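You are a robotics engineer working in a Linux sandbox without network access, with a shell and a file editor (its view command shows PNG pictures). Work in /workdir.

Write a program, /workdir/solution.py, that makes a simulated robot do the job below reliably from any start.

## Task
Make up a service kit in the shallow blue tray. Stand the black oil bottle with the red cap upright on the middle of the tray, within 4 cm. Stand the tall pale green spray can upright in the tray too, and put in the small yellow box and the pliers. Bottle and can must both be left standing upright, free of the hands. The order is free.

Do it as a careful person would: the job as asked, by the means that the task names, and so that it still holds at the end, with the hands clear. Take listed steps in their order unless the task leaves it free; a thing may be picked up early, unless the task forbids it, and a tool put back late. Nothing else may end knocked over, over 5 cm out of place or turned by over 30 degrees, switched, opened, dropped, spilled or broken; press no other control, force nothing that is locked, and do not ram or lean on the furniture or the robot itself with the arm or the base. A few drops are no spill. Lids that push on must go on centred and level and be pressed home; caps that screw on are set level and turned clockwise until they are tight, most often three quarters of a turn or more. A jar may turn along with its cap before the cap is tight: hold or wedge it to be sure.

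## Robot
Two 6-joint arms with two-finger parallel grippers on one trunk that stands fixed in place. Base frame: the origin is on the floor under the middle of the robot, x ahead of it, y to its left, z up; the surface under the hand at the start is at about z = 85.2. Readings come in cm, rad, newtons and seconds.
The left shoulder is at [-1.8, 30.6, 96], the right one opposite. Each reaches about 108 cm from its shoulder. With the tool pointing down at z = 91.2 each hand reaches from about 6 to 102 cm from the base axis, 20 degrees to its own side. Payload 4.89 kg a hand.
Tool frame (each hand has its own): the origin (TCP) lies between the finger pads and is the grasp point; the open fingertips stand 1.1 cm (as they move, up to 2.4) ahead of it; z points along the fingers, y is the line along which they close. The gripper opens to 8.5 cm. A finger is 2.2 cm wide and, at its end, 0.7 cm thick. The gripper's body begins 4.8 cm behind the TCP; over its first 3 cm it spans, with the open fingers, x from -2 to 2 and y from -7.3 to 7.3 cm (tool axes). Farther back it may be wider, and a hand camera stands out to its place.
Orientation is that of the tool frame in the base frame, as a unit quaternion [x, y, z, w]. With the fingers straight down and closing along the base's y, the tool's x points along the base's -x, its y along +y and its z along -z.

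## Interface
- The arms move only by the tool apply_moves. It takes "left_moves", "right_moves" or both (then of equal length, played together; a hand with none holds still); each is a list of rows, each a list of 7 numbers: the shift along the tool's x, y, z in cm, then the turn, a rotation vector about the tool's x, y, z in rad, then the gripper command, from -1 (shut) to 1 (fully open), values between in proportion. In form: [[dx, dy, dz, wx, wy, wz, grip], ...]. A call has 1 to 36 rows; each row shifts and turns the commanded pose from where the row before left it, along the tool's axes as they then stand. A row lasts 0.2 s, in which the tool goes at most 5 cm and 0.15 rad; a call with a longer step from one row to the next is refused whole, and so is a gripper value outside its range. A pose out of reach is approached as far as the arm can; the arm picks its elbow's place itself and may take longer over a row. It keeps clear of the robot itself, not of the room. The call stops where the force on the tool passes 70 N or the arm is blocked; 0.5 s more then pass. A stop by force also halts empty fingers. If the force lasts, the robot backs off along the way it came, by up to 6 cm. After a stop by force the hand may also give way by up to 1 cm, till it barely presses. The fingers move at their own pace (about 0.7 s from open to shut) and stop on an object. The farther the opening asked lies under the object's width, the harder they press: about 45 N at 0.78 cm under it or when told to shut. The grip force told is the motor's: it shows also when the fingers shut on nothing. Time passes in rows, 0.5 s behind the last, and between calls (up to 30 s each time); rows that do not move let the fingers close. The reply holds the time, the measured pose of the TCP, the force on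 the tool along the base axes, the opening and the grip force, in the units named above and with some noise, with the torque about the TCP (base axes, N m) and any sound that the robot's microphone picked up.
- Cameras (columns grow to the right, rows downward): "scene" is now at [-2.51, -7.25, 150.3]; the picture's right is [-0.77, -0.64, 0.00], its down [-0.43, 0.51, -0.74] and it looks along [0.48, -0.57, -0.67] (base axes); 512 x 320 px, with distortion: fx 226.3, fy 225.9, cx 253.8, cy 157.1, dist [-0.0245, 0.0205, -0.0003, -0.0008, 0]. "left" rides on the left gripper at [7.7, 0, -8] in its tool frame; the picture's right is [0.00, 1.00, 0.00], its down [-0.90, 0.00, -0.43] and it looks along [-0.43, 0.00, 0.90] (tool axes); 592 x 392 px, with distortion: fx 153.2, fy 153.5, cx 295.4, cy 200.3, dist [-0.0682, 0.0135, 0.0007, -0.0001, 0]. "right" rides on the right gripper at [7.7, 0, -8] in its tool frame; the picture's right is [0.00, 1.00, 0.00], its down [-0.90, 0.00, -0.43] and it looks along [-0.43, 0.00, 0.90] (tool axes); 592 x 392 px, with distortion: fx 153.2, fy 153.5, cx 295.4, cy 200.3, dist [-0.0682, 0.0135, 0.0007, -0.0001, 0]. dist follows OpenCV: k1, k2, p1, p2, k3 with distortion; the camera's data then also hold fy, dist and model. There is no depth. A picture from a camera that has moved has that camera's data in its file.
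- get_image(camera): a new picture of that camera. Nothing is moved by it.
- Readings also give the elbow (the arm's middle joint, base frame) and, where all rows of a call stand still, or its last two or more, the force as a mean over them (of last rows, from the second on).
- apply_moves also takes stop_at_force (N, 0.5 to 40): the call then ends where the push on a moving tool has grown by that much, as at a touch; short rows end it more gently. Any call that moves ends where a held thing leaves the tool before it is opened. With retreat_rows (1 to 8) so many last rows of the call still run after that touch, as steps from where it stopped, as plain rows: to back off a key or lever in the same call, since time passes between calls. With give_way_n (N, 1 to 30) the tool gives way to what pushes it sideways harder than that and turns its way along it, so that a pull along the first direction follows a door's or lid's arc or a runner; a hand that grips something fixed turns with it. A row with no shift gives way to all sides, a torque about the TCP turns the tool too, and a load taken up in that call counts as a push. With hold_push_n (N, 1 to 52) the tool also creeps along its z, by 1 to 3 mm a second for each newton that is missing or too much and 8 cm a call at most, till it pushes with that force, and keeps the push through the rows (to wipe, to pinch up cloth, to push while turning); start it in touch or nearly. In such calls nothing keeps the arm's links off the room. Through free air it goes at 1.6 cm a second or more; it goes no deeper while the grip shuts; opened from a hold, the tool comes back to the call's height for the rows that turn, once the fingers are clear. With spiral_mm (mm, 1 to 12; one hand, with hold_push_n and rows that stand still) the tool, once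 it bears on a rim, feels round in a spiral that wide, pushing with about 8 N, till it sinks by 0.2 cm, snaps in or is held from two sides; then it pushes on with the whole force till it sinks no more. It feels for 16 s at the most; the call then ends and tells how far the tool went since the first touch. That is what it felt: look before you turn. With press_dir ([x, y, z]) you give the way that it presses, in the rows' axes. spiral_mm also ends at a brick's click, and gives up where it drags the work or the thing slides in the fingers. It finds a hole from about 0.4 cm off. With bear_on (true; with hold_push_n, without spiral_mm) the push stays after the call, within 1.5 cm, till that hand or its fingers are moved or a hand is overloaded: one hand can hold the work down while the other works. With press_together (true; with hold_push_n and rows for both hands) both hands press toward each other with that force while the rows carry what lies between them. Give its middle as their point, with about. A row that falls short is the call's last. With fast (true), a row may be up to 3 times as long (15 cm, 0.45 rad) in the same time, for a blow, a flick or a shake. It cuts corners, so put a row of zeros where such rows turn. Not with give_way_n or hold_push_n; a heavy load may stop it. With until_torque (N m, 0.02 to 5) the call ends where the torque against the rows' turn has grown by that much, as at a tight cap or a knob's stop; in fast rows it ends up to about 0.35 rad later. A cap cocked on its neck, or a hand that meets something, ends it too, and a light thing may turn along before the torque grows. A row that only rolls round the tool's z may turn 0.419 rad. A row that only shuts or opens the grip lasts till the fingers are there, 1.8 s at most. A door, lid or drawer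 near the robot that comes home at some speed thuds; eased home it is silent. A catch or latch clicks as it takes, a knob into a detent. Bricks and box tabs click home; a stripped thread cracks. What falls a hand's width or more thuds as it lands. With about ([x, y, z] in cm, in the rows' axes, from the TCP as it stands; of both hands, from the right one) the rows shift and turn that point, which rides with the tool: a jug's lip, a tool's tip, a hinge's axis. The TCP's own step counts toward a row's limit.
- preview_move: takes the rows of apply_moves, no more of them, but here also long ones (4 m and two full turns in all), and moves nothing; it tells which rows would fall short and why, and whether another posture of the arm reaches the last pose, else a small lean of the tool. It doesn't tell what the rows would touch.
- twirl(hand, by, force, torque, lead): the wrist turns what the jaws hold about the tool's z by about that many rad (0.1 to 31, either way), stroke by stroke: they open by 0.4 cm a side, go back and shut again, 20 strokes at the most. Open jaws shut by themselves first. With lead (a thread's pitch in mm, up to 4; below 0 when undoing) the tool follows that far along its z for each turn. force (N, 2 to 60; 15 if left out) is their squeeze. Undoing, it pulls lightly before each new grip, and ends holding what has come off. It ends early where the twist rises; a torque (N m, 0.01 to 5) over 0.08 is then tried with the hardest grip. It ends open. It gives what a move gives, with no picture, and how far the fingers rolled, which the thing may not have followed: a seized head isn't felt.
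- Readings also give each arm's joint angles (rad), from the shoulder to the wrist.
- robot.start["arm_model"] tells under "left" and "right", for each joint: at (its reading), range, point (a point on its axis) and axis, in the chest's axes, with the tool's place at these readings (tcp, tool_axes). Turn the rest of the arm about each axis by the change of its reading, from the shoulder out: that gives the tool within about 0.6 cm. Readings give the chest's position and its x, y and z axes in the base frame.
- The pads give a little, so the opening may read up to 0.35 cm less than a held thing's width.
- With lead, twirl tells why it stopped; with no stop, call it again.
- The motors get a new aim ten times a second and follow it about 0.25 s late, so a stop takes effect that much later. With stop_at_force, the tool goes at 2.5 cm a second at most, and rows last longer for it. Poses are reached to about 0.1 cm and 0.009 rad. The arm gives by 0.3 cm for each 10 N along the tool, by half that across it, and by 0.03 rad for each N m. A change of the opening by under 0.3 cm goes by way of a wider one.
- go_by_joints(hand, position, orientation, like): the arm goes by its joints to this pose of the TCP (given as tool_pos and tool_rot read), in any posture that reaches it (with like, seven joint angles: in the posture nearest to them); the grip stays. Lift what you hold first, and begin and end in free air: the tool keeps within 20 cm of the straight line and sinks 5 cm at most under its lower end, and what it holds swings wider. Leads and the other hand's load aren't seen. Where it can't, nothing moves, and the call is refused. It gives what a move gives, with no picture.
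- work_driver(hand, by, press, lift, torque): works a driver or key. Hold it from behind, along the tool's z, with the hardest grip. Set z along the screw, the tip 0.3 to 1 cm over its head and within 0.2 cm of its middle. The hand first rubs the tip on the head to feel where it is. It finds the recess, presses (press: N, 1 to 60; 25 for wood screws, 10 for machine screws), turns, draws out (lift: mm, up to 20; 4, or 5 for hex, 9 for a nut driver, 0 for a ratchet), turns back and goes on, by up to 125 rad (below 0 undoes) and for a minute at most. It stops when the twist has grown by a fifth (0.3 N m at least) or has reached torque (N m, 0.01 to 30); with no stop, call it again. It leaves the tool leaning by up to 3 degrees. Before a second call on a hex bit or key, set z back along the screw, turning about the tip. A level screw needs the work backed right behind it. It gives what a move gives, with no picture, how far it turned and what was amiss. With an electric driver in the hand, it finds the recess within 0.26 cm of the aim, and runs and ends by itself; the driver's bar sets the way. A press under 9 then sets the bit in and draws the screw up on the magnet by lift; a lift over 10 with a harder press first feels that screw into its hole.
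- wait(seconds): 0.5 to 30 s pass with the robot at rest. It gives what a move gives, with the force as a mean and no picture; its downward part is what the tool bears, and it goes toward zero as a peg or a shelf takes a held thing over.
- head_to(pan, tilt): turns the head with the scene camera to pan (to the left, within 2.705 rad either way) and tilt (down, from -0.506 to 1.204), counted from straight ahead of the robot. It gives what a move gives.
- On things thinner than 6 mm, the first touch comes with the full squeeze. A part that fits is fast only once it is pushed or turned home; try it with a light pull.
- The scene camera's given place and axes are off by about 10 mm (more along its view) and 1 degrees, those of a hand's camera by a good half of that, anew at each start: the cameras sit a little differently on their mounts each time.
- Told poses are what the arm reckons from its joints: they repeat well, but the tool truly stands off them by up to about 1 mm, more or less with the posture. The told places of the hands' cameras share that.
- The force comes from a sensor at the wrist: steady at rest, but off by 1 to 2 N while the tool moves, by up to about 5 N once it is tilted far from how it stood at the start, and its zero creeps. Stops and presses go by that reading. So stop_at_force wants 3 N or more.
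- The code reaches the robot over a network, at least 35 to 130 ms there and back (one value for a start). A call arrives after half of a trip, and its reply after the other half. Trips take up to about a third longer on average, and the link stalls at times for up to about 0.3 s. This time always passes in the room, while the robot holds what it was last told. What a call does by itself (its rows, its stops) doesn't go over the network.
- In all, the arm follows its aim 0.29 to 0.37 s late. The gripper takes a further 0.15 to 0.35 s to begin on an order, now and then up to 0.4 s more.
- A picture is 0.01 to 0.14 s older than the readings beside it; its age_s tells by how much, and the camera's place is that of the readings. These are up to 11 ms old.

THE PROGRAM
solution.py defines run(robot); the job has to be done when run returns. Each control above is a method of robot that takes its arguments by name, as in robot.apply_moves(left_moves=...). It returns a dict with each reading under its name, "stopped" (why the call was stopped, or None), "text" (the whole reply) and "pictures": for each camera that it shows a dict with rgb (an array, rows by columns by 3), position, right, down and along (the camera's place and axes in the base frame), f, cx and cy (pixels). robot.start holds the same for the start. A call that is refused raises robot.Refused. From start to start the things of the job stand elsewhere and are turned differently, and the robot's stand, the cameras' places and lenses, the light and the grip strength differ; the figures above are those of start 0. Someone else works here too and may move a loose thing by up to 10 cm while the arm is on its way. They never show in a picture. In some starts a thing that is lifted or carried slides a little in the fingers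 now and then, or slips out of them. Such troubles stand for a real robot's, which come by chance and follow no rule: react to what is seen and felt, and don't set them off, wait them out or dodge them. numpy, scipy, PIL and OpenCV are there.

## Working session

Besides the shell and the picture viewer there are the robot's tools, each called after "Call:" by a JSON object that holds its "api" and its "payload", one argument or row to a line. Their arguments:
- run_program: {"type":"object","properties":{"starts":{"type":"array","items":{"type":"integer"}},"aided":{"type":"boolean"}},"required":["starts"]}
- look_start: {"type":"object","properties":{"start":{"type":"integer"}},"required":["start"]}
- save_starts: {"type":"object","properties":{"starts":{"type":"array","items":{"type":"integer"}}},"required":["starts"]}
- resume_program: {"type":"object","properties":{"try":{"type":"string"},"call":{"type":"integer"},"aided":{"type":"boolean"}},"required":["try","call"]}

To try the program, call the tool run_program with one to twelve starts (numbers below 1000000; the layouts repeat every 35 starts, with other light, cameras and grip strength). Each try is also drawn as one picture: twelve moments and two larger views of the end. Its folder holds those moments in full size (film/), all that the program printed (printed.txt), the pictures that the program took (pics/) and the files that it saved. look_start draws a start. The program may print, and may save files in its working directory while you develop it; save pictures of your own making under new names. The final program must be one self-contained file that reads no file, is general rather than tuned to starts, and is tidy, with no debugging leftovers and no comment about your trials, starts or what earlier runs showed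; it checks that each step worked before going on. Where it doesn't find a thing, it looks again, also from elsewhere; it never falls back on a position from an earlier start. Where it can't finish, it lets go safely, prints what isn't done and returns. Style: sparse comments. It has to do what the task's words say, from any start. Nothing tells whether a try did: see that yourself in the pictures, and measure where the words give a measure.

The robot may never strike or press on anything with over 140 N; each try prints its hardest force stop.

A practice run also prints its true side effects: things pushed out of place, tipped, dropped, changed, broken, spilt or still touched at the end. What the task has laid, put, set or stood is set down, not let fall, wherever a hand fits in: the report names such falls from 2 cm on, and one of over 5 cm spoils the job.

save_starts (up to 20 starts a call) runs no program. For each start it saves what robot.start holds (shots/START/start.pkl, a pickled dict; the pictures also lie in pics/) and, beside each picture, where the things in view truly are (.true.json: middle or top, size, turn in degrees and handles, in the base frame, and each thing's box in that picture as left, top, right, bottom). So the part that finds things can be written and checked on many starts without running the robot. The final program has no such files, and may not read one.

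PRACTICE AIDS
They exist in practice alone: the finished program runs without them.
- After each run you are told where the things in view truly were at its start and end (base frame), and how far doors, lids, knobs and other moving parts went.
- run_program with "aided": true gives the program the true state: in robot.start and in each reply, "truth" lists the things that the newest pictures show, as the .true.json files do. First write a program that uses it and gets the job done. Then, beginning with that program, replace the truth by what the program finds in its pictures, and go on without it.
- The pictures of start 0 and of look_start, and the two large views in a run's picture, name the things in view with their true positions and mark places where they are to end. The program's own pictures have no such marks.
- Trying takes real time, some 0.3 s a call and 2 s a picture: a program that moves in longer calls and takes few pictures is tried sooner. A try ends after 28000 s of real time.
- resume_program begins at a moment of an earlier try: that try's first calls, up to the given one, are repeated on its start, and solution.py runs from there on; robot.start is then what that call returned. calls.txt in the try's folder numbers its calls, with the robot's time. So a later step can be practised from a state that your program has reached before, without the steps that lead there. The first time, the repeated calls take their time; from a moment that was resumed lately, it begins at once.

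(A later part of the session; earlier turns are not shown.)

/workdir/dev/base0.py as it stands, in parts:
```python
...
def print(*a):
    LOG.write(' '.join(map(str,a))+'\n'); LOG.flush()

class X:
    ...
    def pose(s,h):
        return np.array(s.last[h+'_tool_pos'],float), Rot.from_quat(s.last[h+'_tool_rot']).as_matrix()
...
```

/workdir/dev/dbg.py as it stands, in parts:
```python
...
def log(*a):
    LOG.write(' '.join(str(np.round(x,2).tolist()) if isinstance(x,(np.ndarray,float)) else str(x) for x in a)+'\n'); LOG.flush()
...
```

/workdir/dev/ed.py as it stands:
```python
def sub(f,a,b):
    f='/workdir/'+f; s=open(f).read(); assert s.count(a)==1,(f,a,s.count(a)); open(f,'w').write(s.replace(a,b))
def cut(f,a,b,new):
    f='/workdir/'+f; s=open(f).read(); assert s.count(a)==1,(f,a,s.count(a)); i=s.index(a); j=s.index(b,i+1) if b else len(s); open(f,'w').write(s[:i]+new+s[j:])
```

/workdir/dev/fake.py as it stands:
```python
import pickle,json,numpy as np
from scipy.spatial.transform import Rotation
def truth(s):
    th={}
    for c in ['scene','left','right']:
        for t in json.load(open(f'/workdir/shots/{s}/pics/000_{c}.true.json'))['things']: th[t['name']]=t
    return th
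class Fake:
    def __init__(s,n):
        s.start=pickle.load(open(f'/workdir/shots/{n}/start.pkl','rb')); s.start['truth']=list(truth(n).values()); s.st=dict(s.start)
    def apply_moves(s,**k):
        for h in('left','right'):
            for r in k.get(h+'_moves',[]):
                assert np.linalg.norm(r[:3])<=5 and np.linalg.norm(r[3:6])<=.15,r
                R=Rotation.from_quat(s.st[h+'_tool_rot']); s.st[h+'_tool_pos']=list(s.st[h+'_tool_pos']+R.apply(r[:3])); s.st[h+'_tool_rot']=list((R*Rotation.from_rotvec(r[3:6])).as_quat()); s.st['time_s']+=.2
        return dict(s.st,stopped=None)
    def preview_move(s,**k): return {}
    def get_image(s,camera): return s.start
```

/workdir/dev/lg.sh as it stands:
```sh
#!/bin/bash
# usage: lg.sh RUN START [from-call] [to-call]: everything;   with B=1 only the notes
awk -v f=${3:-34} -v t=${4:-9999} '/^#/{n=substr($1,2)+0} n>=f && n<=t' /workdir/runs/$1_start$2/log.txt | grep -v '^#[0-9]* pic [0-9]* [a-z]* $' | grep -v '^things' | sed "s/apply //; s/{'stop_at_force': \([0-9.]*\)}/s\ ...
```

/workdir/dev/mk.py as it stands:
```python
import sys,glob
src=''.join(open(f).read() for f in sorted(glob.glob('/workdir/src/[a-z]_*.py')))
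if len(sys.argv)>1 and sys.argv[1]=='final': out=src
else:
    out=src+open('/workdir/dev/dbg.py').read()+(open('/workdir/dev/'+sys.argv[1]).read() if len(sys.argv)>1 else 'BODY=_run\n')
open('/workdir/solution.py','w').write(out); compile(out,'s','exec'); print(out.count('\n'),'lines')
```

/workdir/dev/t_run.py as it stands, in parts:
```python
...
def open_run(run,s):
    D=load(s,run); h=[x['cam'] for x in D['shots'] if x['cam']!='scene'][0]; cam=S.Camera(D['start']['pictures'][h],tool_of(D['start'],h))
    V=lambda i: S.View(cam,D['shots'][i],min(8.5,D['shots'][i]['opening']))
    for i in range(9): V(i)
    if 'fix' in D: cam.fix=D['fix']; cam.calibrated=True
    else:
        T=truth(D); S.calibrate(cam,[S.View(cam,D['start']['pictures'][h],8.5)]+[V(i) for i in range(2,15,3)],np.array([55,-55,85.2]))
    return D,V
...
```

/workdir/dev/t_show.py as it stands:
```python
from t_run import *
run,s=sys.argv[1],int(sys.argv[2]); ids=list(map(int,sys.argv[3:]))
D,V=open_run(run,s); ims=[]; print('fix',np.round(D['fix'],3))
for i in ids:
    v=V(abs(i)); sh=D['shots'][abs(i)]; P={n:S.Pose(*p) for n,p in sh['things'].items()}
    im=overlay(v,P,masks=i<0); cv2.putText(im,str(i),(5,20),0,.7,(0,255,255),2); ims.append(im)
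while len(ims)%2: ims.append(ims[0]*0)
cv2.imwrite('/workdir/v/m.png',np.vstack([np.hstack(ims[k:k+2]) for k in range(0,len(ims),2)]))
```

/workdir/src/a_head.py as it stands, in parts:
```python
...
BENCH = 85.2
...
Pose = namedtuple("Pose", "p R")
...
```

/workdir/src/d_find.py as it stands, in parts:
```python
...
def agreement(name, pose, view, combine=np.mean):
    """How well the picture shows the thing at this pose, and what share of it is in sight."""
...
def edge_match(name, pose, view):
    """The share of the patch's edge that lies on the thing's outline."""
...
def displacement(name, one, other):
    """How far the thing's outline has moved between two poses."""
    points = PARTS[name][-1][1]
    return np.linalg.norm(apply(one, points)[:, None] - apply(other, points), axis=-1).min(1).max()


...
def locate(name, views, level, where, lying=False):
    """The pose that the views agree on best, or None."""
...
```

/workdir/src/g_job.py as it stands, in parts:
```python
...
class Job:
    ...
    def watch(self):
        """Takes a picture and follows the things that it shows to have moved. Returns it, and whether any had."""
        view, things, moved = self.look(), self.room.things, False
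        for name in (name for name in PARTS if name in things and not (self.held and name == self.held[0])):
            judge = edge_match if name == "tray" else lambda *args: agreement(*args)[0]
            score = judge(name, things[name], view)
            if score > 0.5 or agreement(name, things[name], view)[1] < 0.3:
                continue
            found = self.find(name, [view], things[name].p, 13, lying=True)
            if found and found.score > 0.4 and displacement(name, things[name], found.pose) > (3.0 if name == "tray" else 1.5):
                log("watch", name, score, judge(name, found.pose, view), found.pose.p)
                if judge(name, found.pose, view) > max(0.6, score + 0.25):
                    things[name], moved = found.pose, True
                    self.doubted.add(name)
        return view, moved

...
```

Call:
{"api": "run_program", "payload": {
  "starts": [5,7,18,15],
  "aided": true
}}

```text
start 5: the program ran to its end; ended at 289 s after 171 calls; force stops 0; side effects: none; picture: runs/020_start5/film.png
truly, at the start (base frame, cm): motor oil bottle middle [40.9, -28.2, 96.3], turned -76.0 degrees; blue tray top [34.9, -66.2, 85.6], turned -89.0 degrees; parts cleaner can middle [62.0, -73.3, 95.7], turned -138.0 degrees; yellow spark plug box middle [32.5, -36.7, 89.4], turned 178.0 degrees; blue parts tray middle [34.9, -66.2, 87.1], turned -89.0 degrees; blue pliers middle [73.0, -55.0, 85.7], turned -180.0 degrees; lid middle [40.9, -28.2, 106.7], turned -76.0 degrees; oily rag middle [59.1, -51.2, 89.5], turned 130.0 degrees; spray button middle [62.0, -73.3, 107.6], slid to -0.0 (shut 0.0, open 0.3); sliding vice jaw middle [63.0, -24.3, 96.0], slid to 0.8 (shut 0.0, open 8.0); vice handle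 middle [61.6, -15.0, 86.3], turned to 576.0 degrees (shut 0.0, open 5760.0); pliers handle middle [71.4, -56.7, 85.7], turned to -0.0 degrees (shut 0.0, open 32.0)
truly, at the end (base frame, cm): motor oil bottle middle [35.0, -66.2, 96.7], turned -148.0 degrees; blue tray top [34.9, -66.2, 85.6], turned -89.0 degrees; parts cleaner can middle [40.3, -76.3, 96.1], turned -161.0 degrees; yellow spark plug box middle [35.2, -79.6, 89.8], turned 106.0 degrees; blue parts tray middle [34.9, -66.2, 87.1], turned -89.0 degrees; blue pliers middle [35.4, -56.2, 86.1], turned 70.0 degrees; spray button middle [40.3, -76.3, 108.0], slid to -0.0 (shut 0.0, open 0.3); lid middle [35.0, -66.2, 107.1], turned -148.0 degrees
truly, parts that move: spray button slides from 0 (shut) to 3 (open) mm: -0 at the start, -0 to -0 on the way, -0 at the end; sliding vice jaw slides from 0 (shut) to 80 (open) mm: 8 at the start, 8 to 8 on the way, 8 at the end; vice handle turns from 0 (shut) to 5760 (open) degrees: 576 at the start, 576 to 576 on the way, 576 at the end; pliers handle turns from 0 (shut) to 32 (open) degrees: -0 at the start, -0 to -0 on the way, -0 at the end
The kit is complete.

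start 7: the program ran to its end; ended at 285 s after 171 calls; force stops 0; side effects: none; picture: runs/020_start7/film.png
truly, at the start (base frame, cm): motor oil bottle middle [50.0, -26.0, 96.3], turned 90.0 degrees; blue tray top [34.0, -48.3, 85.6], turned 92.0 degrees; parts cleaner can middle [69.0, -68.5, 95.7], turned 77.0 degrees; yellow spark plug box middle [29.6, -18.4, 89.4], turned -70.0 degrees; blue parts tray middle [34.0, -48.3, 87.1], turned 92.0 degrees; blue pliers middle [71.8, -59.0, 85.7], turned -86.0 degrees; lid middle [50.0, -26.0, 106.7], turned 90.0 degrees; sliding vice jaw middle [63.0, -19.3, 96.0], slid to 0.8 (shut 0.0, open 8.0); oily rag middle [59.1, -46.2, 89.5], turned 130.0 degrees; vice handle middle [61.6, -10.0, 86.3], turned to 576.0 degrees (shut 0.0, open 5760.0); spray button middle [69.0, -68.5, 107.6], slid to -0.0 (shut 0.0, open 0.3)
truly, at the end (base frame, cm): motor oil bottle middle [34.1, -48.0, 96.7], turned 135.0 degrees; blue tray top [34.0, -48.2, 85.6], turned 92.0 degrees; parts cleaner can middle [39.3, -60.0, 96.1], turned 68.0 degrees; yellow spark plug box middle [31.0, -34.9, 89.8], turned -104.0 degrees; blue parts tray middle [34.0, -48.2, 87.1], turned 92.0 degrees; blue pliers middle [39.2, -38.5, 86.1], turned 175.0 degrees; spray button middle [39.3, -60.0, 108.0], slid to -0.0 (shut 0.0, open 0.3); lid middle [34.1, -48.0, 107.1], turned 135.0 degrees; oily rag middle [59.1, -46.2, 89.5], turned 130.0 degrees
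truly, parts that move: sliding vice jaw slides from 0 (shut) to 80 (open) mm: 8 at the start, 8 to 8 on the way, 8 at the end; vice handle turns from 0 (shut) to 5760 (open) degrees: 576 at the start, 576 to 576 on the way, 576 at the end; spray button slides from 0 (shut) to 3 (open) mm: -0 at the start, -0 to -0 on the way, -0 at the end; pliers handle turns from 0 (shut) to 32 (open) degrees: -0 at the start, -0 to -0 on the way, 0 at the end
The kit is complete.

start 18: the program ran to its end; ended at 370 s after 205 calls; force stops 0; side effects: none; picture: runs/020_start18/film.png
truly, at the start (base frame, cm): motor oil bottle middle [42.6, -21.3, 96.3], turned 177.0 degrees; blue tray top [34.0, -48.3, 85.6], turned 92.0 degrees; parts cleaner can middle [53.6, -69.3, 95.7], turned -4.0 degrees; yellow spark plug box middle [33.5, -18.7, 89.4], turned -95.0 degrees; blue parts tray middle [34.0, -48.3, 87.1], turned 92.0 degrees; blue pliers middle [66.6, -63.0, 85.7], turned 179.0 degrees; lid middle [42.6, -21.3, 106.7], turned 177.0 degrees; sliding vice jaw middle [63.0, -19.3, 96.0], slid to 0.8 (shut 0.0, open 8.0); vice handle middle [61.6, -10.0, 86.3], turned to 576.0 degrees (shut 0.0, open 5760.0); spray button middle [53.6, -69.3, 107.6], slid to -0.0 (shut 0.0, open 0.3); oily rag middle [59.1, -46.2, 89.5], turned 130.0 degrees
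truly, at the end (base frame, cm): motor oil bottle middle [34.3, -47.9, 96.7], turned -57.0 degrees; blue tray top [34.0, -48.3, 85.6], turned 92.0 degrees; parts cleaner can middle [39.6, -60.2, 96.1], turned -4.0 degrees; yellow spark plug box middle [31.2, -34.9, 89.8], turned -178.0 degrees; blue parts tray middle [34.0, -48.3, 87.1], turned 92.0 degrees; blue pliers middle [39.4, -38.3, 86.1], turned 176.0 degrees; spray button middle [39.6, -60.2, 108.0], slid to -0.0 (shut 0.0, open 0.3); lid middle [34.3, -47.9, 107.1], turned -57.0 degrees; oily rag middle [59.1, -46.2, 89.5], turned 130.0 degrees
truly, parts that move: sliding vice jaw slides from 0 (shut) to 80 (open) mm: 8 at the start, 8 to 8 on the way, 8 at the end; vice handle turns from 0 (shut) to 5760 (open) degrees: 576 at the start, 576 to 576 on the way, 576 at the end; spray button slides from 0 (shut) to 3 (open) mm: -0 at the start, -0 to -0 on the way, -0 at the end; pliers handle turns from 0 (shut) to 32 (open) degrees: -0 at the start, -0 to -0 on the way, -0 at the end
The kit is complete.

start 15: the program ran to its end; ended at 400 s after 231 calls; force stops 0; side effects: none; picture: runs/020_start15/film.png
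truly, at the start (base frame, cm): motor oil bottle middle [61.4, 13.6, 96.3], turned -80.0 degrees; blue tray top [89.8, -2.5, 85.6], turned 178.0 degrees; parts cleaner can middle [107.9, 38.3, 95.7], turned 116.0 degrees; yellow spark plug box middle [65.6, -1.4, 89.4], turned 105.0 degrees; blue parts tray middle [89.8, -2.5, 87.1], turned 178.0 degrees; lid middle [61.4, 13.6, 106.7], turned -80.0 degrees; sliding vice jaw middle [59.3, 28.0, 96.0], slid to 0.8 (shut 0.0, open 8.0); vice handle middle [50.0, 26.6, 86.3], turned to 576.0 degrees (shut 0.0, open 5760.0); torn carton flap middle [65.0, 54.7, 90.9], turned -180.0 degrees; oily rag middle [86.2, 24.1, 89.5], turned -140.0 degrees
truly, at the end (base frame, cm): motor oil bottle middle [90.2, -2.6, 96.7], turned -154.0 degrees; blue tray top [89.8, -2.5, 85.6], turned 178.0 degrees; parts cleaner can middle [80.7, -9.4, 96.1], turned 75.0 degrees; yellow spark plug box middle [74.3, -9.1, 89.8], turned 133.0 degrees; blue parts tray middle [89.8, -2.5, 87.1], turned 178.0 degrees; blue pliers middle [80.2, 0.5, 86.1], turned 127.0 degrees; lid middle [90.2, -2.6, 107.1], turned -154.0 degrees; spray button middle [80.7, -9.4, 108.0], slid to -0.0 (shut 0.0, open 0.3); sliding vice jaw middle [59.3, 28.0, 96.0], slid to 0.8 (shut 0.0, open 8.0); oily rag middle [86.2, 24.1, 89.5], turned -140.0 degrees; pliers handle middle [77.8, 0.7, 86.1], turned to -0.0 degrees (shut 0.0, open 32.0)
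truly, parts that move: sliding vice jaw slides from 0 (shut) to 80 (open) mm: 8 at the start, 8 to 8 on the way, 8 at the end; vice handle turns from 0 (shut) to 5760 (open) degrees: 576 at the start, 576 to 576 on the way, 576 at the end; spray button slides from 0 (shut) to 3 (open) mm: -0 at the start, -0 to -0 on the way, -0 at the end; pliers handle turns from 0 (shut) to 32 (open) degrees: -0 at the start, -0 to -0 on the way, -0 at the end
The kit is complete.
```

```bash
cd /workdir; tail -3 tmp/p1.txt; for s in 5 7 18 15; do echo == $s; B=1 dev/lg.sh 020 $s | grep -v '^slide\|^refit\|SLID pliers' | head -70; done
```

```text
15 can g1.1 l-55 h6 (12,5) 109s | pli g0.6 l-8 h20 (9,-5) 26s | bot g1.0 l-30 h6 (-0,0) 19s | box g0.1 l0 h6 (15,-7) 6s
16 pli g1.8 l8 h21 (-11,0) 17s | box g1.4 l45 h6 (14,3) 12s | can g1.5 l65 h6 (12,-5) 6s | bot g1.8 l15 h6 (0,0) 2s
17 pli g1.0 l-24 h21 (-10,-0) 12s | box g1.1 l-15 h6 (-14,-7) 8s | can g0.8 l65 h6 (12,5) 5s | bot g1.2 l45 h6 (0,0) 1s
== 5
options 0.0 pliers 0.98 [0.08,-0.11,-0.99]
#41 pic 15 right cover [98.7,-72.6,89.0] 128.0; flap [89.8,-29.9,90.9] 90.0
#48 pic 18 right sheet [115.3,-63.6,85.4] 90.0
grip pliers 1.87 22.9
carry 0.83 [31.76,-55.84,88.2] 19.5
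down [-0.03,-0.08,9.43]
carry 1.25 [31.76,-55.84,88.2] 13.0
down [0.02,-0.04,0.26]
#80 pic 31 right pliers [35.4,-56.2,86.1] 70.0; handle [34.3,-54.1,86.1] 
options 0.0 box 1.29 [0.0,0.0,-1.0]
grip box 3.04 22.8
carry 1.8 [35.23,-79.49,91.8] 5.5
#99 pic 39 right SLID box [0.0,0.0,-0.3]
#101 pic 40 right SLID box [0.0,-0.1,-0.5]
#103 pic 41 right SLID box [0.1,-0.0,-0.4]
#105 pic 42 right SLID box [-0.1,-0.0,-0.5]
#107 pic 43 right SLID box [-0.0,-0.1,-0.5]
down [0.04,0.05,0.53]
#111 pic 44 right box [35.2,-79.6,89.8] 106.0
options 0.0 can 0.52 [-0.63,-0.52,-0.57]
grip can 6.47 23.1
carry 0.52 [40.15,-76.38,102.39] 5.5
down [-0.01,0.04,0.04]
#138 pic 55 right can [40.3,-76.3,96.1] -161.0; button [40.3,-76.3,108.0] 
options 0.0 bottle 1.8 [0.0,0.0,-1.0]
grip bottle 4.02 22.6
carry 1.8 [34.84,-66.04,106.94] 5.5
down [0.03,-0.04,0.17]
#165 pic 66 right bottle [35.0,-66.2,96.7] -148.0; lid [35.0,-66.2,107.1] -148.0
== 7
options 0.0 box 1.8 [0.02,-0.26,-0.97]
grip box 3.0 19.6
carry 1.8 [31.05,-34.76,91.83] 5.5
down [-0.05,0.02,-0.02]
#68 pic 26 right box [31.0,-34.9,89.8] -104.0
options 0.0 can 1.8 [0.14,-0.81,-0.57]
#72 pic 27 right cover [98.7,-67.6,89.0] 128.0
grip can 6.53 20.1
carry 1.8 [39.22,-60.11,102.46] 5.5
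down [-0.01,0.01,-0.06]
#96 pic 37 right can [39.3,-60.0,96.1] 68.0; button [39.3,-60.0,108.0] 
options 0.0 pliers 0.49 [0.0,0.0,-1.0]
#101 pic 39 right flap [89.8,-24.9,90.9] 90.0
#103 pic 40 right sheet [115.3,-58.6,85.4] 90.0
grip pliers 1.88 19.7
carry 0.49 [39.78,-42.02,88.1] 21.0
down [-0.02,0.02,10.15]
carry 0.49 [39.78,-42.02,88.1] 14.5
down [-0.02,-0.06,-0.07]
#139 pic 54 right pliers [39.2,-38.5,86.1] 175.0; handle [37.4,-40.1,86.1] 
options 0.0 bottle 1.25 [-0.5,-0.01,-0.87]
grip bottle 3.93 19.2
carry 1.24 [33.9,-48.35,107.2] 5.5
down [-0.05,-0.04,0.08]
#165 pic 64 right bottle [34.1,-48.0,96.7] 135.0; lid [34.1,-48.0,107.1] 135.0
== 18
options 0.0 box 1.03 [0.5,-0.01,-0.87]
grip box 2.59 27.4
watch tray 0.49 0.78 [26.79,-45.62,85.2]
carry 1.25 [33.78,-18.46,91.42] 2.5
down [0.02,0.06,0.02]
#60 pic 23 right box [33.4,-18.4,89.4] -99.0
options 0.0 box 0.94 [0.7,-0.1,-0.71]
watch tray 0.22 0.79 [40.23,-45.69,85.2]
TROUBLE something has moved
options 0.0 box 0.65 [0.23,0.12,-0.97]
grip box 2.59 27.7
carry 1.04 [31.3,-34.74,91.77] 6.5
down [-0.0,-0.06,0.01]
#114 pic 43 right box [31.2,-34.9,89.8] -178.0
options 0.0 can 1.8 [-0.77,-0.48,-0.42]
grip can 6.4 27.8
carry 1.79 [39.63,-60.08,101.15] 5.5
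down [0.0,-0.02,0.01]
#139 pic 53 right can [39.6,-60.2,96.1] -4.0; button [39.6,-60.2,108.0] 
options 0.0 pliers 0.32 [0.0,0.0,-1.0]
grip pliers 1.89 27.8
carry 0.32 [40.12,-41.94,88.09] 19.5
down [0.03,-0.01,0.02]
#172 pic 66 right pliers [39.4,-38.3,86.1] 176.0; handle [37.7,-39.9,86.1] 
options 0.0 bottle 1.48 [-0.11,0.23,-0.97]
grip bottle 4.0 27.0
carry 1.51 [34.27,-48.16,107.18] 5.5
down [-0.01,0.01,0.11]
#199 pic 77 right bottle [34.3,-47.9,96.7] -57.0; lid [34.3,-47.9,107.1] -57.0
== 15
options 0.1 pliers 1.14 [0.11,0.08,-0.99]
#42 pic 15 left handle [91.7,36.4,85.7] ; flap [65.0,54.7,90.9] -180.0; cover [107.6,63.7,89.0] -142.0
#46 pic 17 left handle [50.0,26.6,86.3] 
#49 pic 18 left sheet [98.6,80.3,85.4] -180.0
grip pliers 1.87 34.2
carry 1.08 [77.87,-2.22,88.19] 19.5
down [0.05,0.12,0.03]
#71 pic 27 left pliers [80.2,0.5,86.1] 127.0; handle [77.8,0.7,86.1] 
options 0.1 box 0.95 [0.69,0.13,-0.71]
grip box 2.59 33.9
carry 0.99 [74.31,-9.05,91.77] 5.5
down [0.05,-0.02,-0.02]
#98 pic 38 left box [74.3,-9.1,89.8] 133.0
options 0.1 can 0.1 [0.81,0.15,-0.57]
grip can 6.43 34.1
carry 0.1 [80.29,-9.29,102.47] 6.5
TROUBLE the can slipped out
#117 pic 44 left can [107.9,38.3,95.7] 113.0; button [107.9,38.3,107.6] 
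options 0.1 can 0.1 [0.8,0.16,-0.57]
grip can 6.36 33.6
carry 0.1 [80.34,-9.26,102.36] 5.5
#141 pic 52 left can [107.7,38.4,95.7] 112.0; button [107.7,38.4,107.6] 
options 0.1 can 0.1 [0.77,-0.27,-0.57]
grip can 6.48 33.4
carry 0.1 [80.28,-9.35,102.38] 6.5
#165 pic 60 left can [107.8,38.4,95.7] 107.0; button [107.8,38.4,107.6] 
options 0.1 bottle 1.25 [0.18,0.47,-0.87]
grip bottle 4.15 32.9
#181 pic 66 left SLID bottle [0.1,0.1,-0.3]; SLID lid [0.2,0.1,-0.3]
carry 1.19 [89.58,-2.64,106.93] 5.5
#184 pic 67 left SLID bottle [0.1,0.1,-0.4]; SLID lid [0.1,0.1,-0.4]
#186 pic 68 left SLID bottle [0.1,0.1,-0.3]; SLID lid [0.2,0.0,-0.3]
#188 pic 69 left SLID bottle [0.3,0.1,-0.3]; SLID lid [0.2,0.0,-0.3]
#190 pic 70 left SLID bottle [0.2,0.0,-0.4]; SLID lid [0.1,-0.0,-0.4]
down [0.03,-0.01,0.3]
#194 pic 71 left bottle [90.2,-2.6,96.7] -154.0; lid [90.2,-2.6,107.1] -154.0
options 0.1 can 0.1 [0.79,0.21,-0.57]
carry 0.1 [80.29,-9.28,102.48] 17.5
down [0.02,-0.03,-0.02]
#225 pic 84 left can [80.7,-9.4,96.1] 75.0; button [80.7,-9.4,108.0] 
```

```bash
cd /workdir; dev/lg.sh 020 15 108 166 | cut -c1-170
```

```text
#109 t=202.7 l 5  p [107.53,38.23,102.98] o 6.43 F [-2.8,-0.1,-7.5] q1 -0.08  
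slide can 0.5 0.44 0.44
carry 0.1 [80.29,-9.29,102.47] 6.5
#112 t=205.9 l 5  p [107.53,38.27,109.05] o 2.93 F [-3.4,-0.8,-3.1] q1 -0.08 stopped in row 5 (left hand): the held thing left the tool; the commanded pose is now the mea
#113 t=208.1 l 3  p [107.53,38.29,109.05] o 8.47 F [-3.17,-0.14,-3.09] q1 -0.08  
#114 t=210.2 l 7  p [101.83,37.3,113.03] o 8.47 F [-2.8,0.0,-3.1] q1 -0.07  
TROUBLE the can slipped out
#116 t=214.8 l 18  p [82.37,39.55,130.47] o 8.47 F [-0.9,-0.2,-1.6] q1 -0.13  
#117 pic 44 left can [107.9,38.3,95.7] 113.0; button [107.9,38.3,107.6] 
#119 t=222.0 l 29  p [82.18,49.93,132.11] o 8.47 F [-1.8,-0.6,-0.9] q1 -0.4  
options 0.1 can 0.1 [0.8,0.16,-0.57]
#122 t=231.0 l 16  p [102.04,37.02,113.24] o 8.47 F [-3.0,0.0,-3.0] q1 -0.06  
#124 t=233.0 l 5  p [102.03,36.99,106.01] o 8.47 F [-2.9,0.0,-2.7] q1 -0.06  
refit can 0.83 [-0.13,0.13,0.0] 0.0
#126 t=234.2 l 1  p [101.95,37.2,105.97] o 8.47 F [-3.1,-0.3,-2.8] q1 -0.06  
#127 t=236.5 l 6 s6 p [104.67,37.67,104.04] o 8.47 F [-3.1,0.3,-2.8] q1 -0.07  
refit can 0.85 [0.16,0.05,0.0] 0.0
#129 t=239.0 l 6 s6 p [107.57,38.28,101.94] o 8.47 F [-3.3,-0.1,-2.7] q1 -0.07  
refit can 0.79 [-0.04,-0.08,0.0] 0.0
#131 t=242.0 l 3  p [107.57,38.24,101.96] o 6.36 F [-3.26,-0.63,-2.7] q1 -0.07  
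grip can 6.36 33.6
#133 t=243.9 l 5  p [107.55,38.26,102.93] o 6.36 F [-2.8,0.2,-7.3] q1 -0.07  
slide can 0.0 0.43 0.43
carry 0.1 [80.34,-9.26,102.36] 5.5
#136 t=247.4 l 4  p [107.56,38.26,108.03] o 2.88 F [-3.0,-0.4,-0.4] q1 -0.07  
#137 t=249.6 l 3  p [107.53,38.26,107.89] o 8.52 F [-2.86,0.0,-2.25] q1 -0.07  
#138 t=251.7 l 7  p [101.94,37.13,111.89] o 8.52 F [-3.2,-0.2,-3.1] q1 -0.06  
#140 t=256.2 l 18  p [82.33,39.42,130.57] o 8.52 F [-0.8,-0.3,-1.8] q1 -0.13  
#141 pic 52 left can [107.7,38.4,95.7] 112.0; button [107.7,38.4,107.6] 
#143 t=262.9 l 28  p [82.19,49.94,132.04] o 8.52 F [-1.6,-0.9,-0.6] q1 -0.4  
options 0.1 can 0.1 [0.77,-0.27,-0.57]
#146 t=271.4 l 12  p [102.08,40.0,113.19] o 8.52 F [-3.2,-0.7,-2.0] q1 -0.23  
#148 t=273.2 l 5  p [102.18,40.12,106.01] o 8.52 F [-3.3,-0.4,-1.6] q1 -0.23  
refit can 0.87 [-0.07,0.27,0.0] 0.0
#150 t=274.4 l 1  p [102.1,40.3,106.02] o 8.52 F [-3.2,-0.9,-1.8] q1 -0.24  
#151 t=276.7 l 6 s6 p [104.74,39.46,103.96] o 8.52 F [-3.5,-0.4,-2.0] q1 -0.22  
refit can 0.89 [0.15,-0.06,0.0] 0.0
#153 t=279.2 l 6 s6 p [107.38,38.41,101.99] o 8.52 F [-3.2,-0.3,-2.0] q1 -0.2  
refit can 0.85 [-0.07,-0.02,0.0] 0.0
#155 t=281.6 l 3  p [107.36,38.4,101.98] o 6.48 F [-3.58,-0.6,-2.07] q1 -0.2  
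grip can 6.48 33.4
#157 t=283.5 l 5  p [107.4,38.4,103.0] o 6.48 F [-3.1,-0.1,-7.0] q1 -0.2  
slide can 0.25 0.43 0.43
carry 0.1 [80.28,-9.35,102.38] 6.5
#160 t=286.7 l 5  p [107.38,38.43,108.86] o 2.93 F [-4.0,-0.7,-2.2] q1 -0.2  
#161 t=288.9 l 3  p [107.38,38.44,108.87] o 8.52 F [-3.35,-0.54,-2.19] q1 -0.2  
#162 t=291.0 l 7  p [101.95,40.34,112.9] o 8.52 F [-3.1,-0.5,-2.0] q1 -0.24  
#164 t=295.5 l 17  p [82.28,37.24,130.48] o 8.52 F [-0.8,-0.8,-0.8] q1 -0.16  
#165 pic 60 left can [107.8,38.4,95.7] 107.0; button [107.8,38.4,107.6] 
```

```bash
cd /workdir; dev/lg.sh 020 18 40 75 | cut -c1-170; grep -n -B2 "^watch" runs/020_start18/log.txt | cut -c1-120
```

```text
#41 t=96.6 r 11  p [30.32,-18.38,97.53] o 6.43 F [-0.4,-0.1,-1.5] q1 0.57  
refit box 0.95 [0.06,0.04,0.0] -0.12
#43 t=97.7 r 1  p [30.3,-18.03,97.41] o 6.43 F [-0.5,-0.6,-2.1] q1 0.63  
#44 t=100.1 r 6 s6 p [32.09,-18.27,94.41] o 6.43 F [-0.3,-0.5,-1.8] q1 0.59  
refit box 0.96 [0.05,-0.03,0.0] -0.03
#46 t=102.6 r 6 s6 p [33.83,-18.42,91.46] o 6.43 F [-0.5,-0.4,-1.7] q1 0.54  
refit box 0.97 [0.09,0.07,0.0] 0.05
#48 t=104.8 r 3  p [33.83,-18.43,91.46] o 2.59 F [-0.42,-0.65,-1.57] q1 0.54  
grip box 2.59 27.4
#50 t=106.7 r 5  p [33.78,-18.46,92.42] o 2.59 F [-0.5,-0.4,-3.1] q1 0.54  
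watch tray 0.49 0.78 [26.79,-45.62,85.2]
slide box 0.0 0.98 0.98
carry 1.25 [33.78,-18.46,91.42] 2.5
#53 t=111.9 r 1  p [33.8,-18.46,93.9] o 2.59 F [-0.3,-0.4,-2.8] q1 0.54  
#57 t=116.2 r 27 s4 p [33.8,-18.4,91.44] o 2.59 F [0.0,-0.3,-1.6] q1 0.55 TOUCH14 
down [0.02,0.06,0.02]
#58 t=117.9 r 3  p [33.8,-18.4,91.44] o 5.2 F [-0.16,-0.6,-1.73] q1 0.55  
#59 t=120.1 r 7  p [30.34,-18.01,97.48] o 5.2 F [0.1,-0.4,-2.2] q1 0.63  
#60 pic 23 right box [33.4,-18.4,89.4] -99.0
#62 t=125.3 r 14  p [21.73,-26.81,131.13] o 8.51 F [-0.2,-0.1,-1.3] q1 0.5  
#65 t=131.2 r 23  p [47.41,-14.56,129.48] o 8.51 F [-0.6,0.0,-0.2] q1 0.34  
options 0.0 box 0.94 [0.7,-0.1,-0.71]
#68 t=156.2 r 12  p [28.99,-18.01,96.29] o 6.4 F [-0.1,-0.6,-2.8] q1 0.83  
refit box 0.76 [-0.13,-0.07,0.0] -0.03
#70 t=157.3 r 1  p [28.76,-17.72,96.3] o 6.4 F [0.1,-1.0,-3.1] q1 0.86  
#71 t=159.7 r 6 s6 p [31.12,-18.09,93.8] o 6.4 F [-0.2,-0.9,-3.1] q1 0.77  
refit box 0.79 [-0.02,0.05,0.0] 0.0
#73 t=162.2 r 6 s6 p [33.62,-18.63,91.4] o 6.4 F [-0.6,-0.9,-3.0] q1 0.69  
watch tray 0.22 0.79 [40.23,-45.69,85.2]
#75 t=163.8 r 3  p [33.62,-18.62,91.4] o 6.4 F [-0.58,-0.61,-2.89] q1 0.69  
50-#50 t=106.7 apply r 5  p [33.78, -18.46, 92.42] o 2.59 F [-0.5, -0.4, -3.1] q1 0.54  
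51-#51 pic 19 right 
52:watch tray 0.49 0.78 [26.79, -45.62, 85.2]
--
80-#73 t=162.2 apply r 6 {'stop_at_force': 6} p [33.62, -18.63, 91.4] o 6.4 F [-0.6, -0.9, -3.0] q1 0.69  
81-#74 pic 28 right 
82:watch tray 0.22 0.79 [40.23, -45.69, 85.2]
```

```bash
cd /workdir; grep -v "pic\|^things" runs/020_start15/log.txt | awk '/^#19[5-9] /{f=1} f{print} /^#222/{exit}' | cut -c1-150; cd dev; python t_show.py 020 15 41 42 43 50 51 59
```

```text
#196 t=352.4 apply l 13  p [102.04, 36.81, 113.3] o 8.52 F [-2.9, -0.1, -2.8] q1 -0.04  
#198 t=354.2 apply l 5  p [102.13, 36.81, 106.0] o 8.52 F [-3.0, 0.4, -2.7] q1 -0.04  
refit can 0.82 [-0.27, 0.01, 0.0] 0.0
#200 t=355.4 apply l 1  p [101.87, 36.79, 106.06] o 8.52 F [-2.7, 0.2, -2.8] q1 -0.04  
#201 t=357.7 apply l 6 {'stop_at_force': 6} p [104.62, 37.5, 104.01] o 8.52 F [-2.7, -0.1, -3.0] q1 -0.04  
refit can 0.84 [0.22, 0.07, 0.0] 0.0
#203 t=360.3 apply l 6 {'stop_at_force': 6} p [107.44, 38.36, 102.06] o 8.52 F [-3.0, 0.1, -3.2] q1 -0.06  
refit can 0.67 [-1.15, -0.43, 0.0] 0.0
#205 t=362.5 apply l 3  p [107.42, 38.26, 102.08] o 6.48 F [-2.92, -0.48, -1.81] q1 -0.06  
grip can 6.48 33.4
#207 t=364.4 apply l 5  p [107.44, 38.28, 102.96] o 6.48 F [-3.1, 0.1, -7.7] q1 -0.06  
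slide can 0.0 0.45 0.45
carry 0.1 [80.29, -9.28, 102.48] 17.5
#210 t=369.7 apply l 9  p [105.74, 38.46, 119.9] o 6.48 F [-2.8, -0.1, -7.8] q1 -0.06  
slide can 0.0 0.44 0.44
#212 t=372.4 apply l 9  p [92.11, 31.6, 120.14] o 6.48 F [-3.1, 0.0, -7.8] q1 -0.01  
slide can 0.0 0.43 0.43
#214 t=375.0 apply l 8  p [81.72, 21.01, 119.88] o 6.48 F [-2.8, -0.2, -7.1] q1 0.12  
slide can 0.0 0.45 0.45
#216 t=377.7 apply l 9  p [78.79, 6.21, 120.01] o 6.48 F [-3.0, -0.2, -6.9] q1 0.33  
slide can 0.0 0.44 0.44
#218 t=380.5 apply l 9  p [80.23, -9.21, 119.97] o 6.48 F [-3.2, -0.2, -6.8] q1 0.5  
slide can 0.0 0.43 0.43
#220 t=383.2 apply l 9  p [80.31, -9.35, 104.97] o 6.48 F [-3.0, -0.6, -6.0] q1 0.5  
slide can 0.0 0.37 0.37
#222 t=386.9 apply l 27 {'stop_at_force': 4} p [80.31, -9.31, 102.46] o 6.48 F [-3.1, -0.6, -3.9] q1 0.5 stopped in row 15 (left hand): the force on t
fix [-0.628 -0.725  1.122 -0.008 -0.004  0.002]
```

View /workdir/v/m.png

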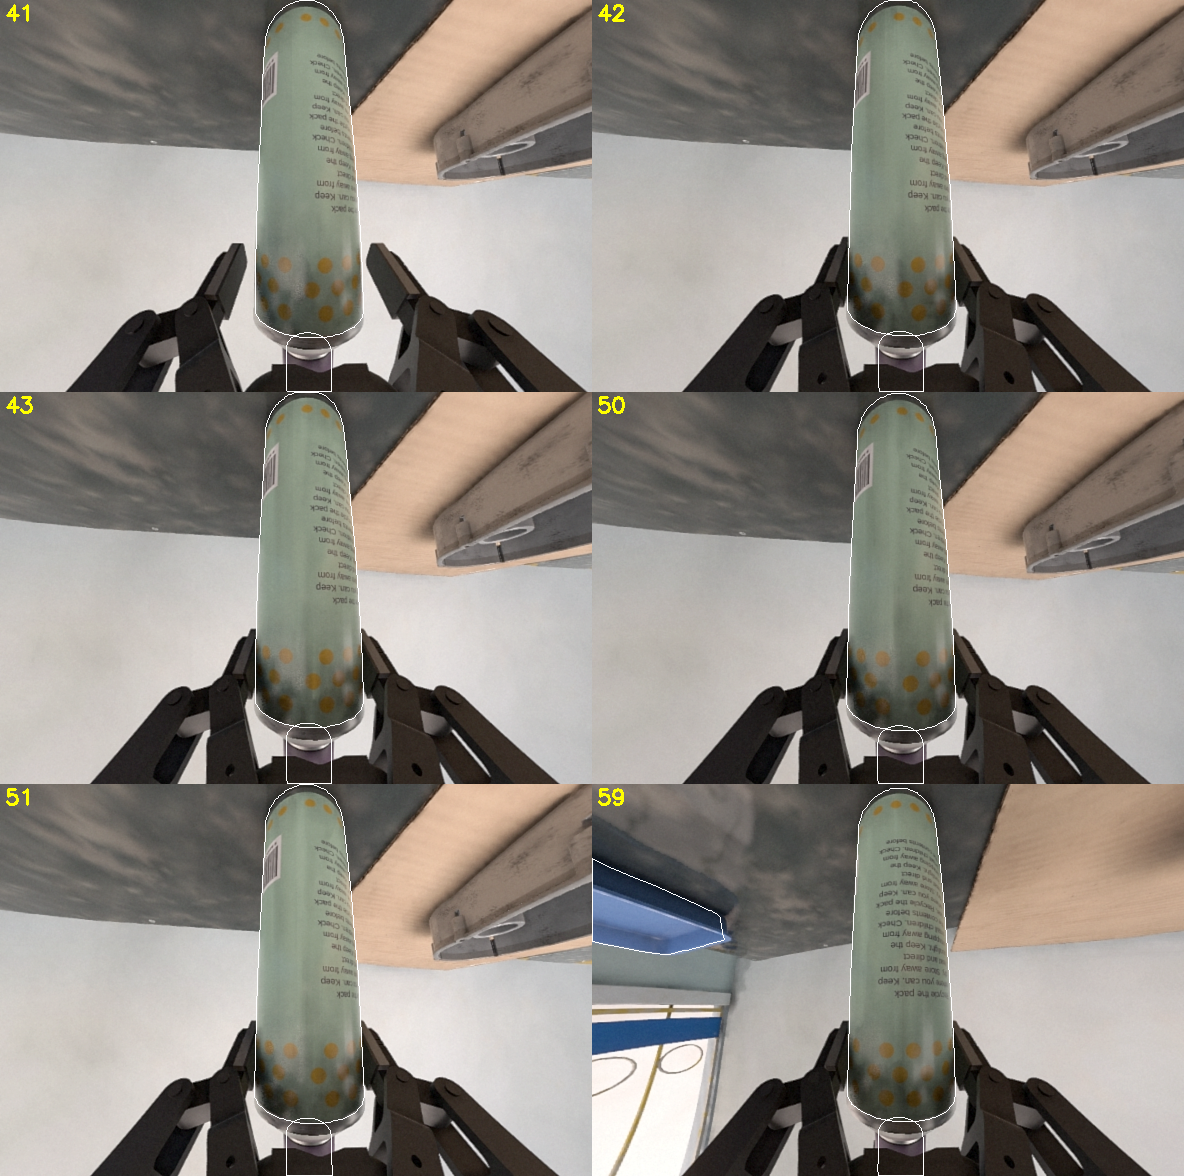

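```bash
cd /workdir/dev; python t_show.py 020 18 -19 -28; cat > t_tray.py <<'E'
from t_run import *
# how the true tray scores in all working pictures, and what the best other pose would score
for a in sys.argv[1:]:
    run,s=a.split(':'); D,V=open_run(run,int(s)); out=[]
    P=S.Pose(*D['shots'][15]['things']['tray'])
    for i in range(15,len(D['shots'])):
        v=V(i); e=S.edge_match('tray',P,v); ag,sh=S.agreement('tray',P,v)
        if e<=.5 and sh>=.3:
            f=S.locate('tray',[v],lambda p:S.BENCH,lambda p:np.linalg.norm((p-P.p)[:2])<13)
            out.append('%d h%.0f e%.2f a%.2f sh%.2f'%(i,v.pose.p[2]-S.BENCH,e,ag,sh)+(' -> d%.1f e%.2f a%.2f'%(S.displacement('tray',P,f.pose),S.edge_match('tray',f.pose,v),S.agreement('tray',f.pose,v)[0]) if f else ''))
    print(a,len(D['shots']),*out,sep='\n  ')
E
python t_tray.py 020:18 020:7 020:5 020:15 2>&1 | head -70
```

```text
fix [0.26  0.222 0.476 0.001 0.006 0.   ]
020:18
  80
  17 h9 e0.47 a0.65 sh0.30 -> d10.3 e0.90 a0.91
  18 h9 e0.46 a0.65 sh0.42 -> d10.9 e0.89 a0.85
  19 h10 e0.49 a0.70 sh0.53 -> d10.9 e0.78 a0.86
  21 h12 e0.49 a0.77 sh0.56 -> d11.8 e0.67 a0.84
  22 h12 e0.49 a0.77 sh0.56 -> d11.8 e0.69 a0.84
  28 h17 e0.24 a0.92 sh0.36 -> d15.2 e0.79 a0.81
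  35 h12 e0.50 a0.84 sh0.39
020:7
  67
  17 h19 e0.36 a0.83 sh0.57 -> d10.5 e0.03 a0.66
  19 h16 e0.37 a0.78 sh0.43 -> d11.5 e0.57 a0.90
  22 h13 e0.33 a0.30 sh0.37
  23 h18 e0.49 a0.43 sh0.68
020:5
  69
020:15
  87
```

View /workdir/v/m.png

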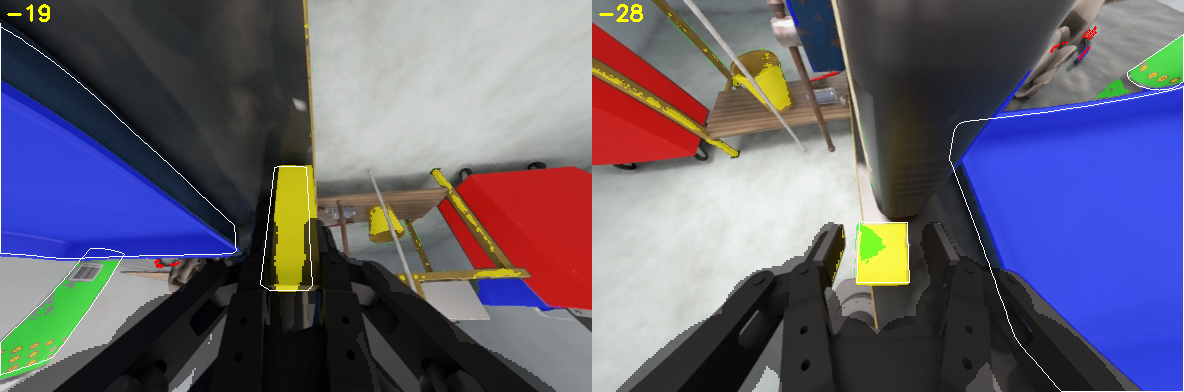

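```bash
cd /workdir/dev && python - <<'E'
from ed import *
f='src/g_job.py'
sub(f,'''            if score > 0.5 or agreement(name, things[name], view)[1] < 0.3:
''','''            if score > 0.5 or agreement(name, things[name], view)[1] < 0.3 or (name == "tray" and view.pose.p[2] < BENCH + 21):
''')
E
cd .. && python dev/mk.py && cat > dev/sum.sh <<'E'
#!/bin/bash
# usage: sum.sh RUN: one line per start with the notable events
for d in /workdir/runs/$1_start*; do echo "== ${d##*start}: $(grep -h '^options\|^TROUBLE\|^watch\|^REFUSED\|^down\|Traceback\|Error' $d/log.txt | sed 's/^options [-0-9.]* \([a-zA-Z]*\) \([-0-9.]*\).*/\1(\2)/; s/^down .*, \([-0-9.]*\)\]/d\1/; s/^watch \([a-z]*\) \([0-9.]*\) \([0-9.]*\).*/w:\1:\2>\3/; s/^TROUBLE \(.*\)/[\1]/' | cut -c1-90 | tr '\n' ' ')"; done
E
chmod +x dev/sum.sh
```

```text
1619 lines
```

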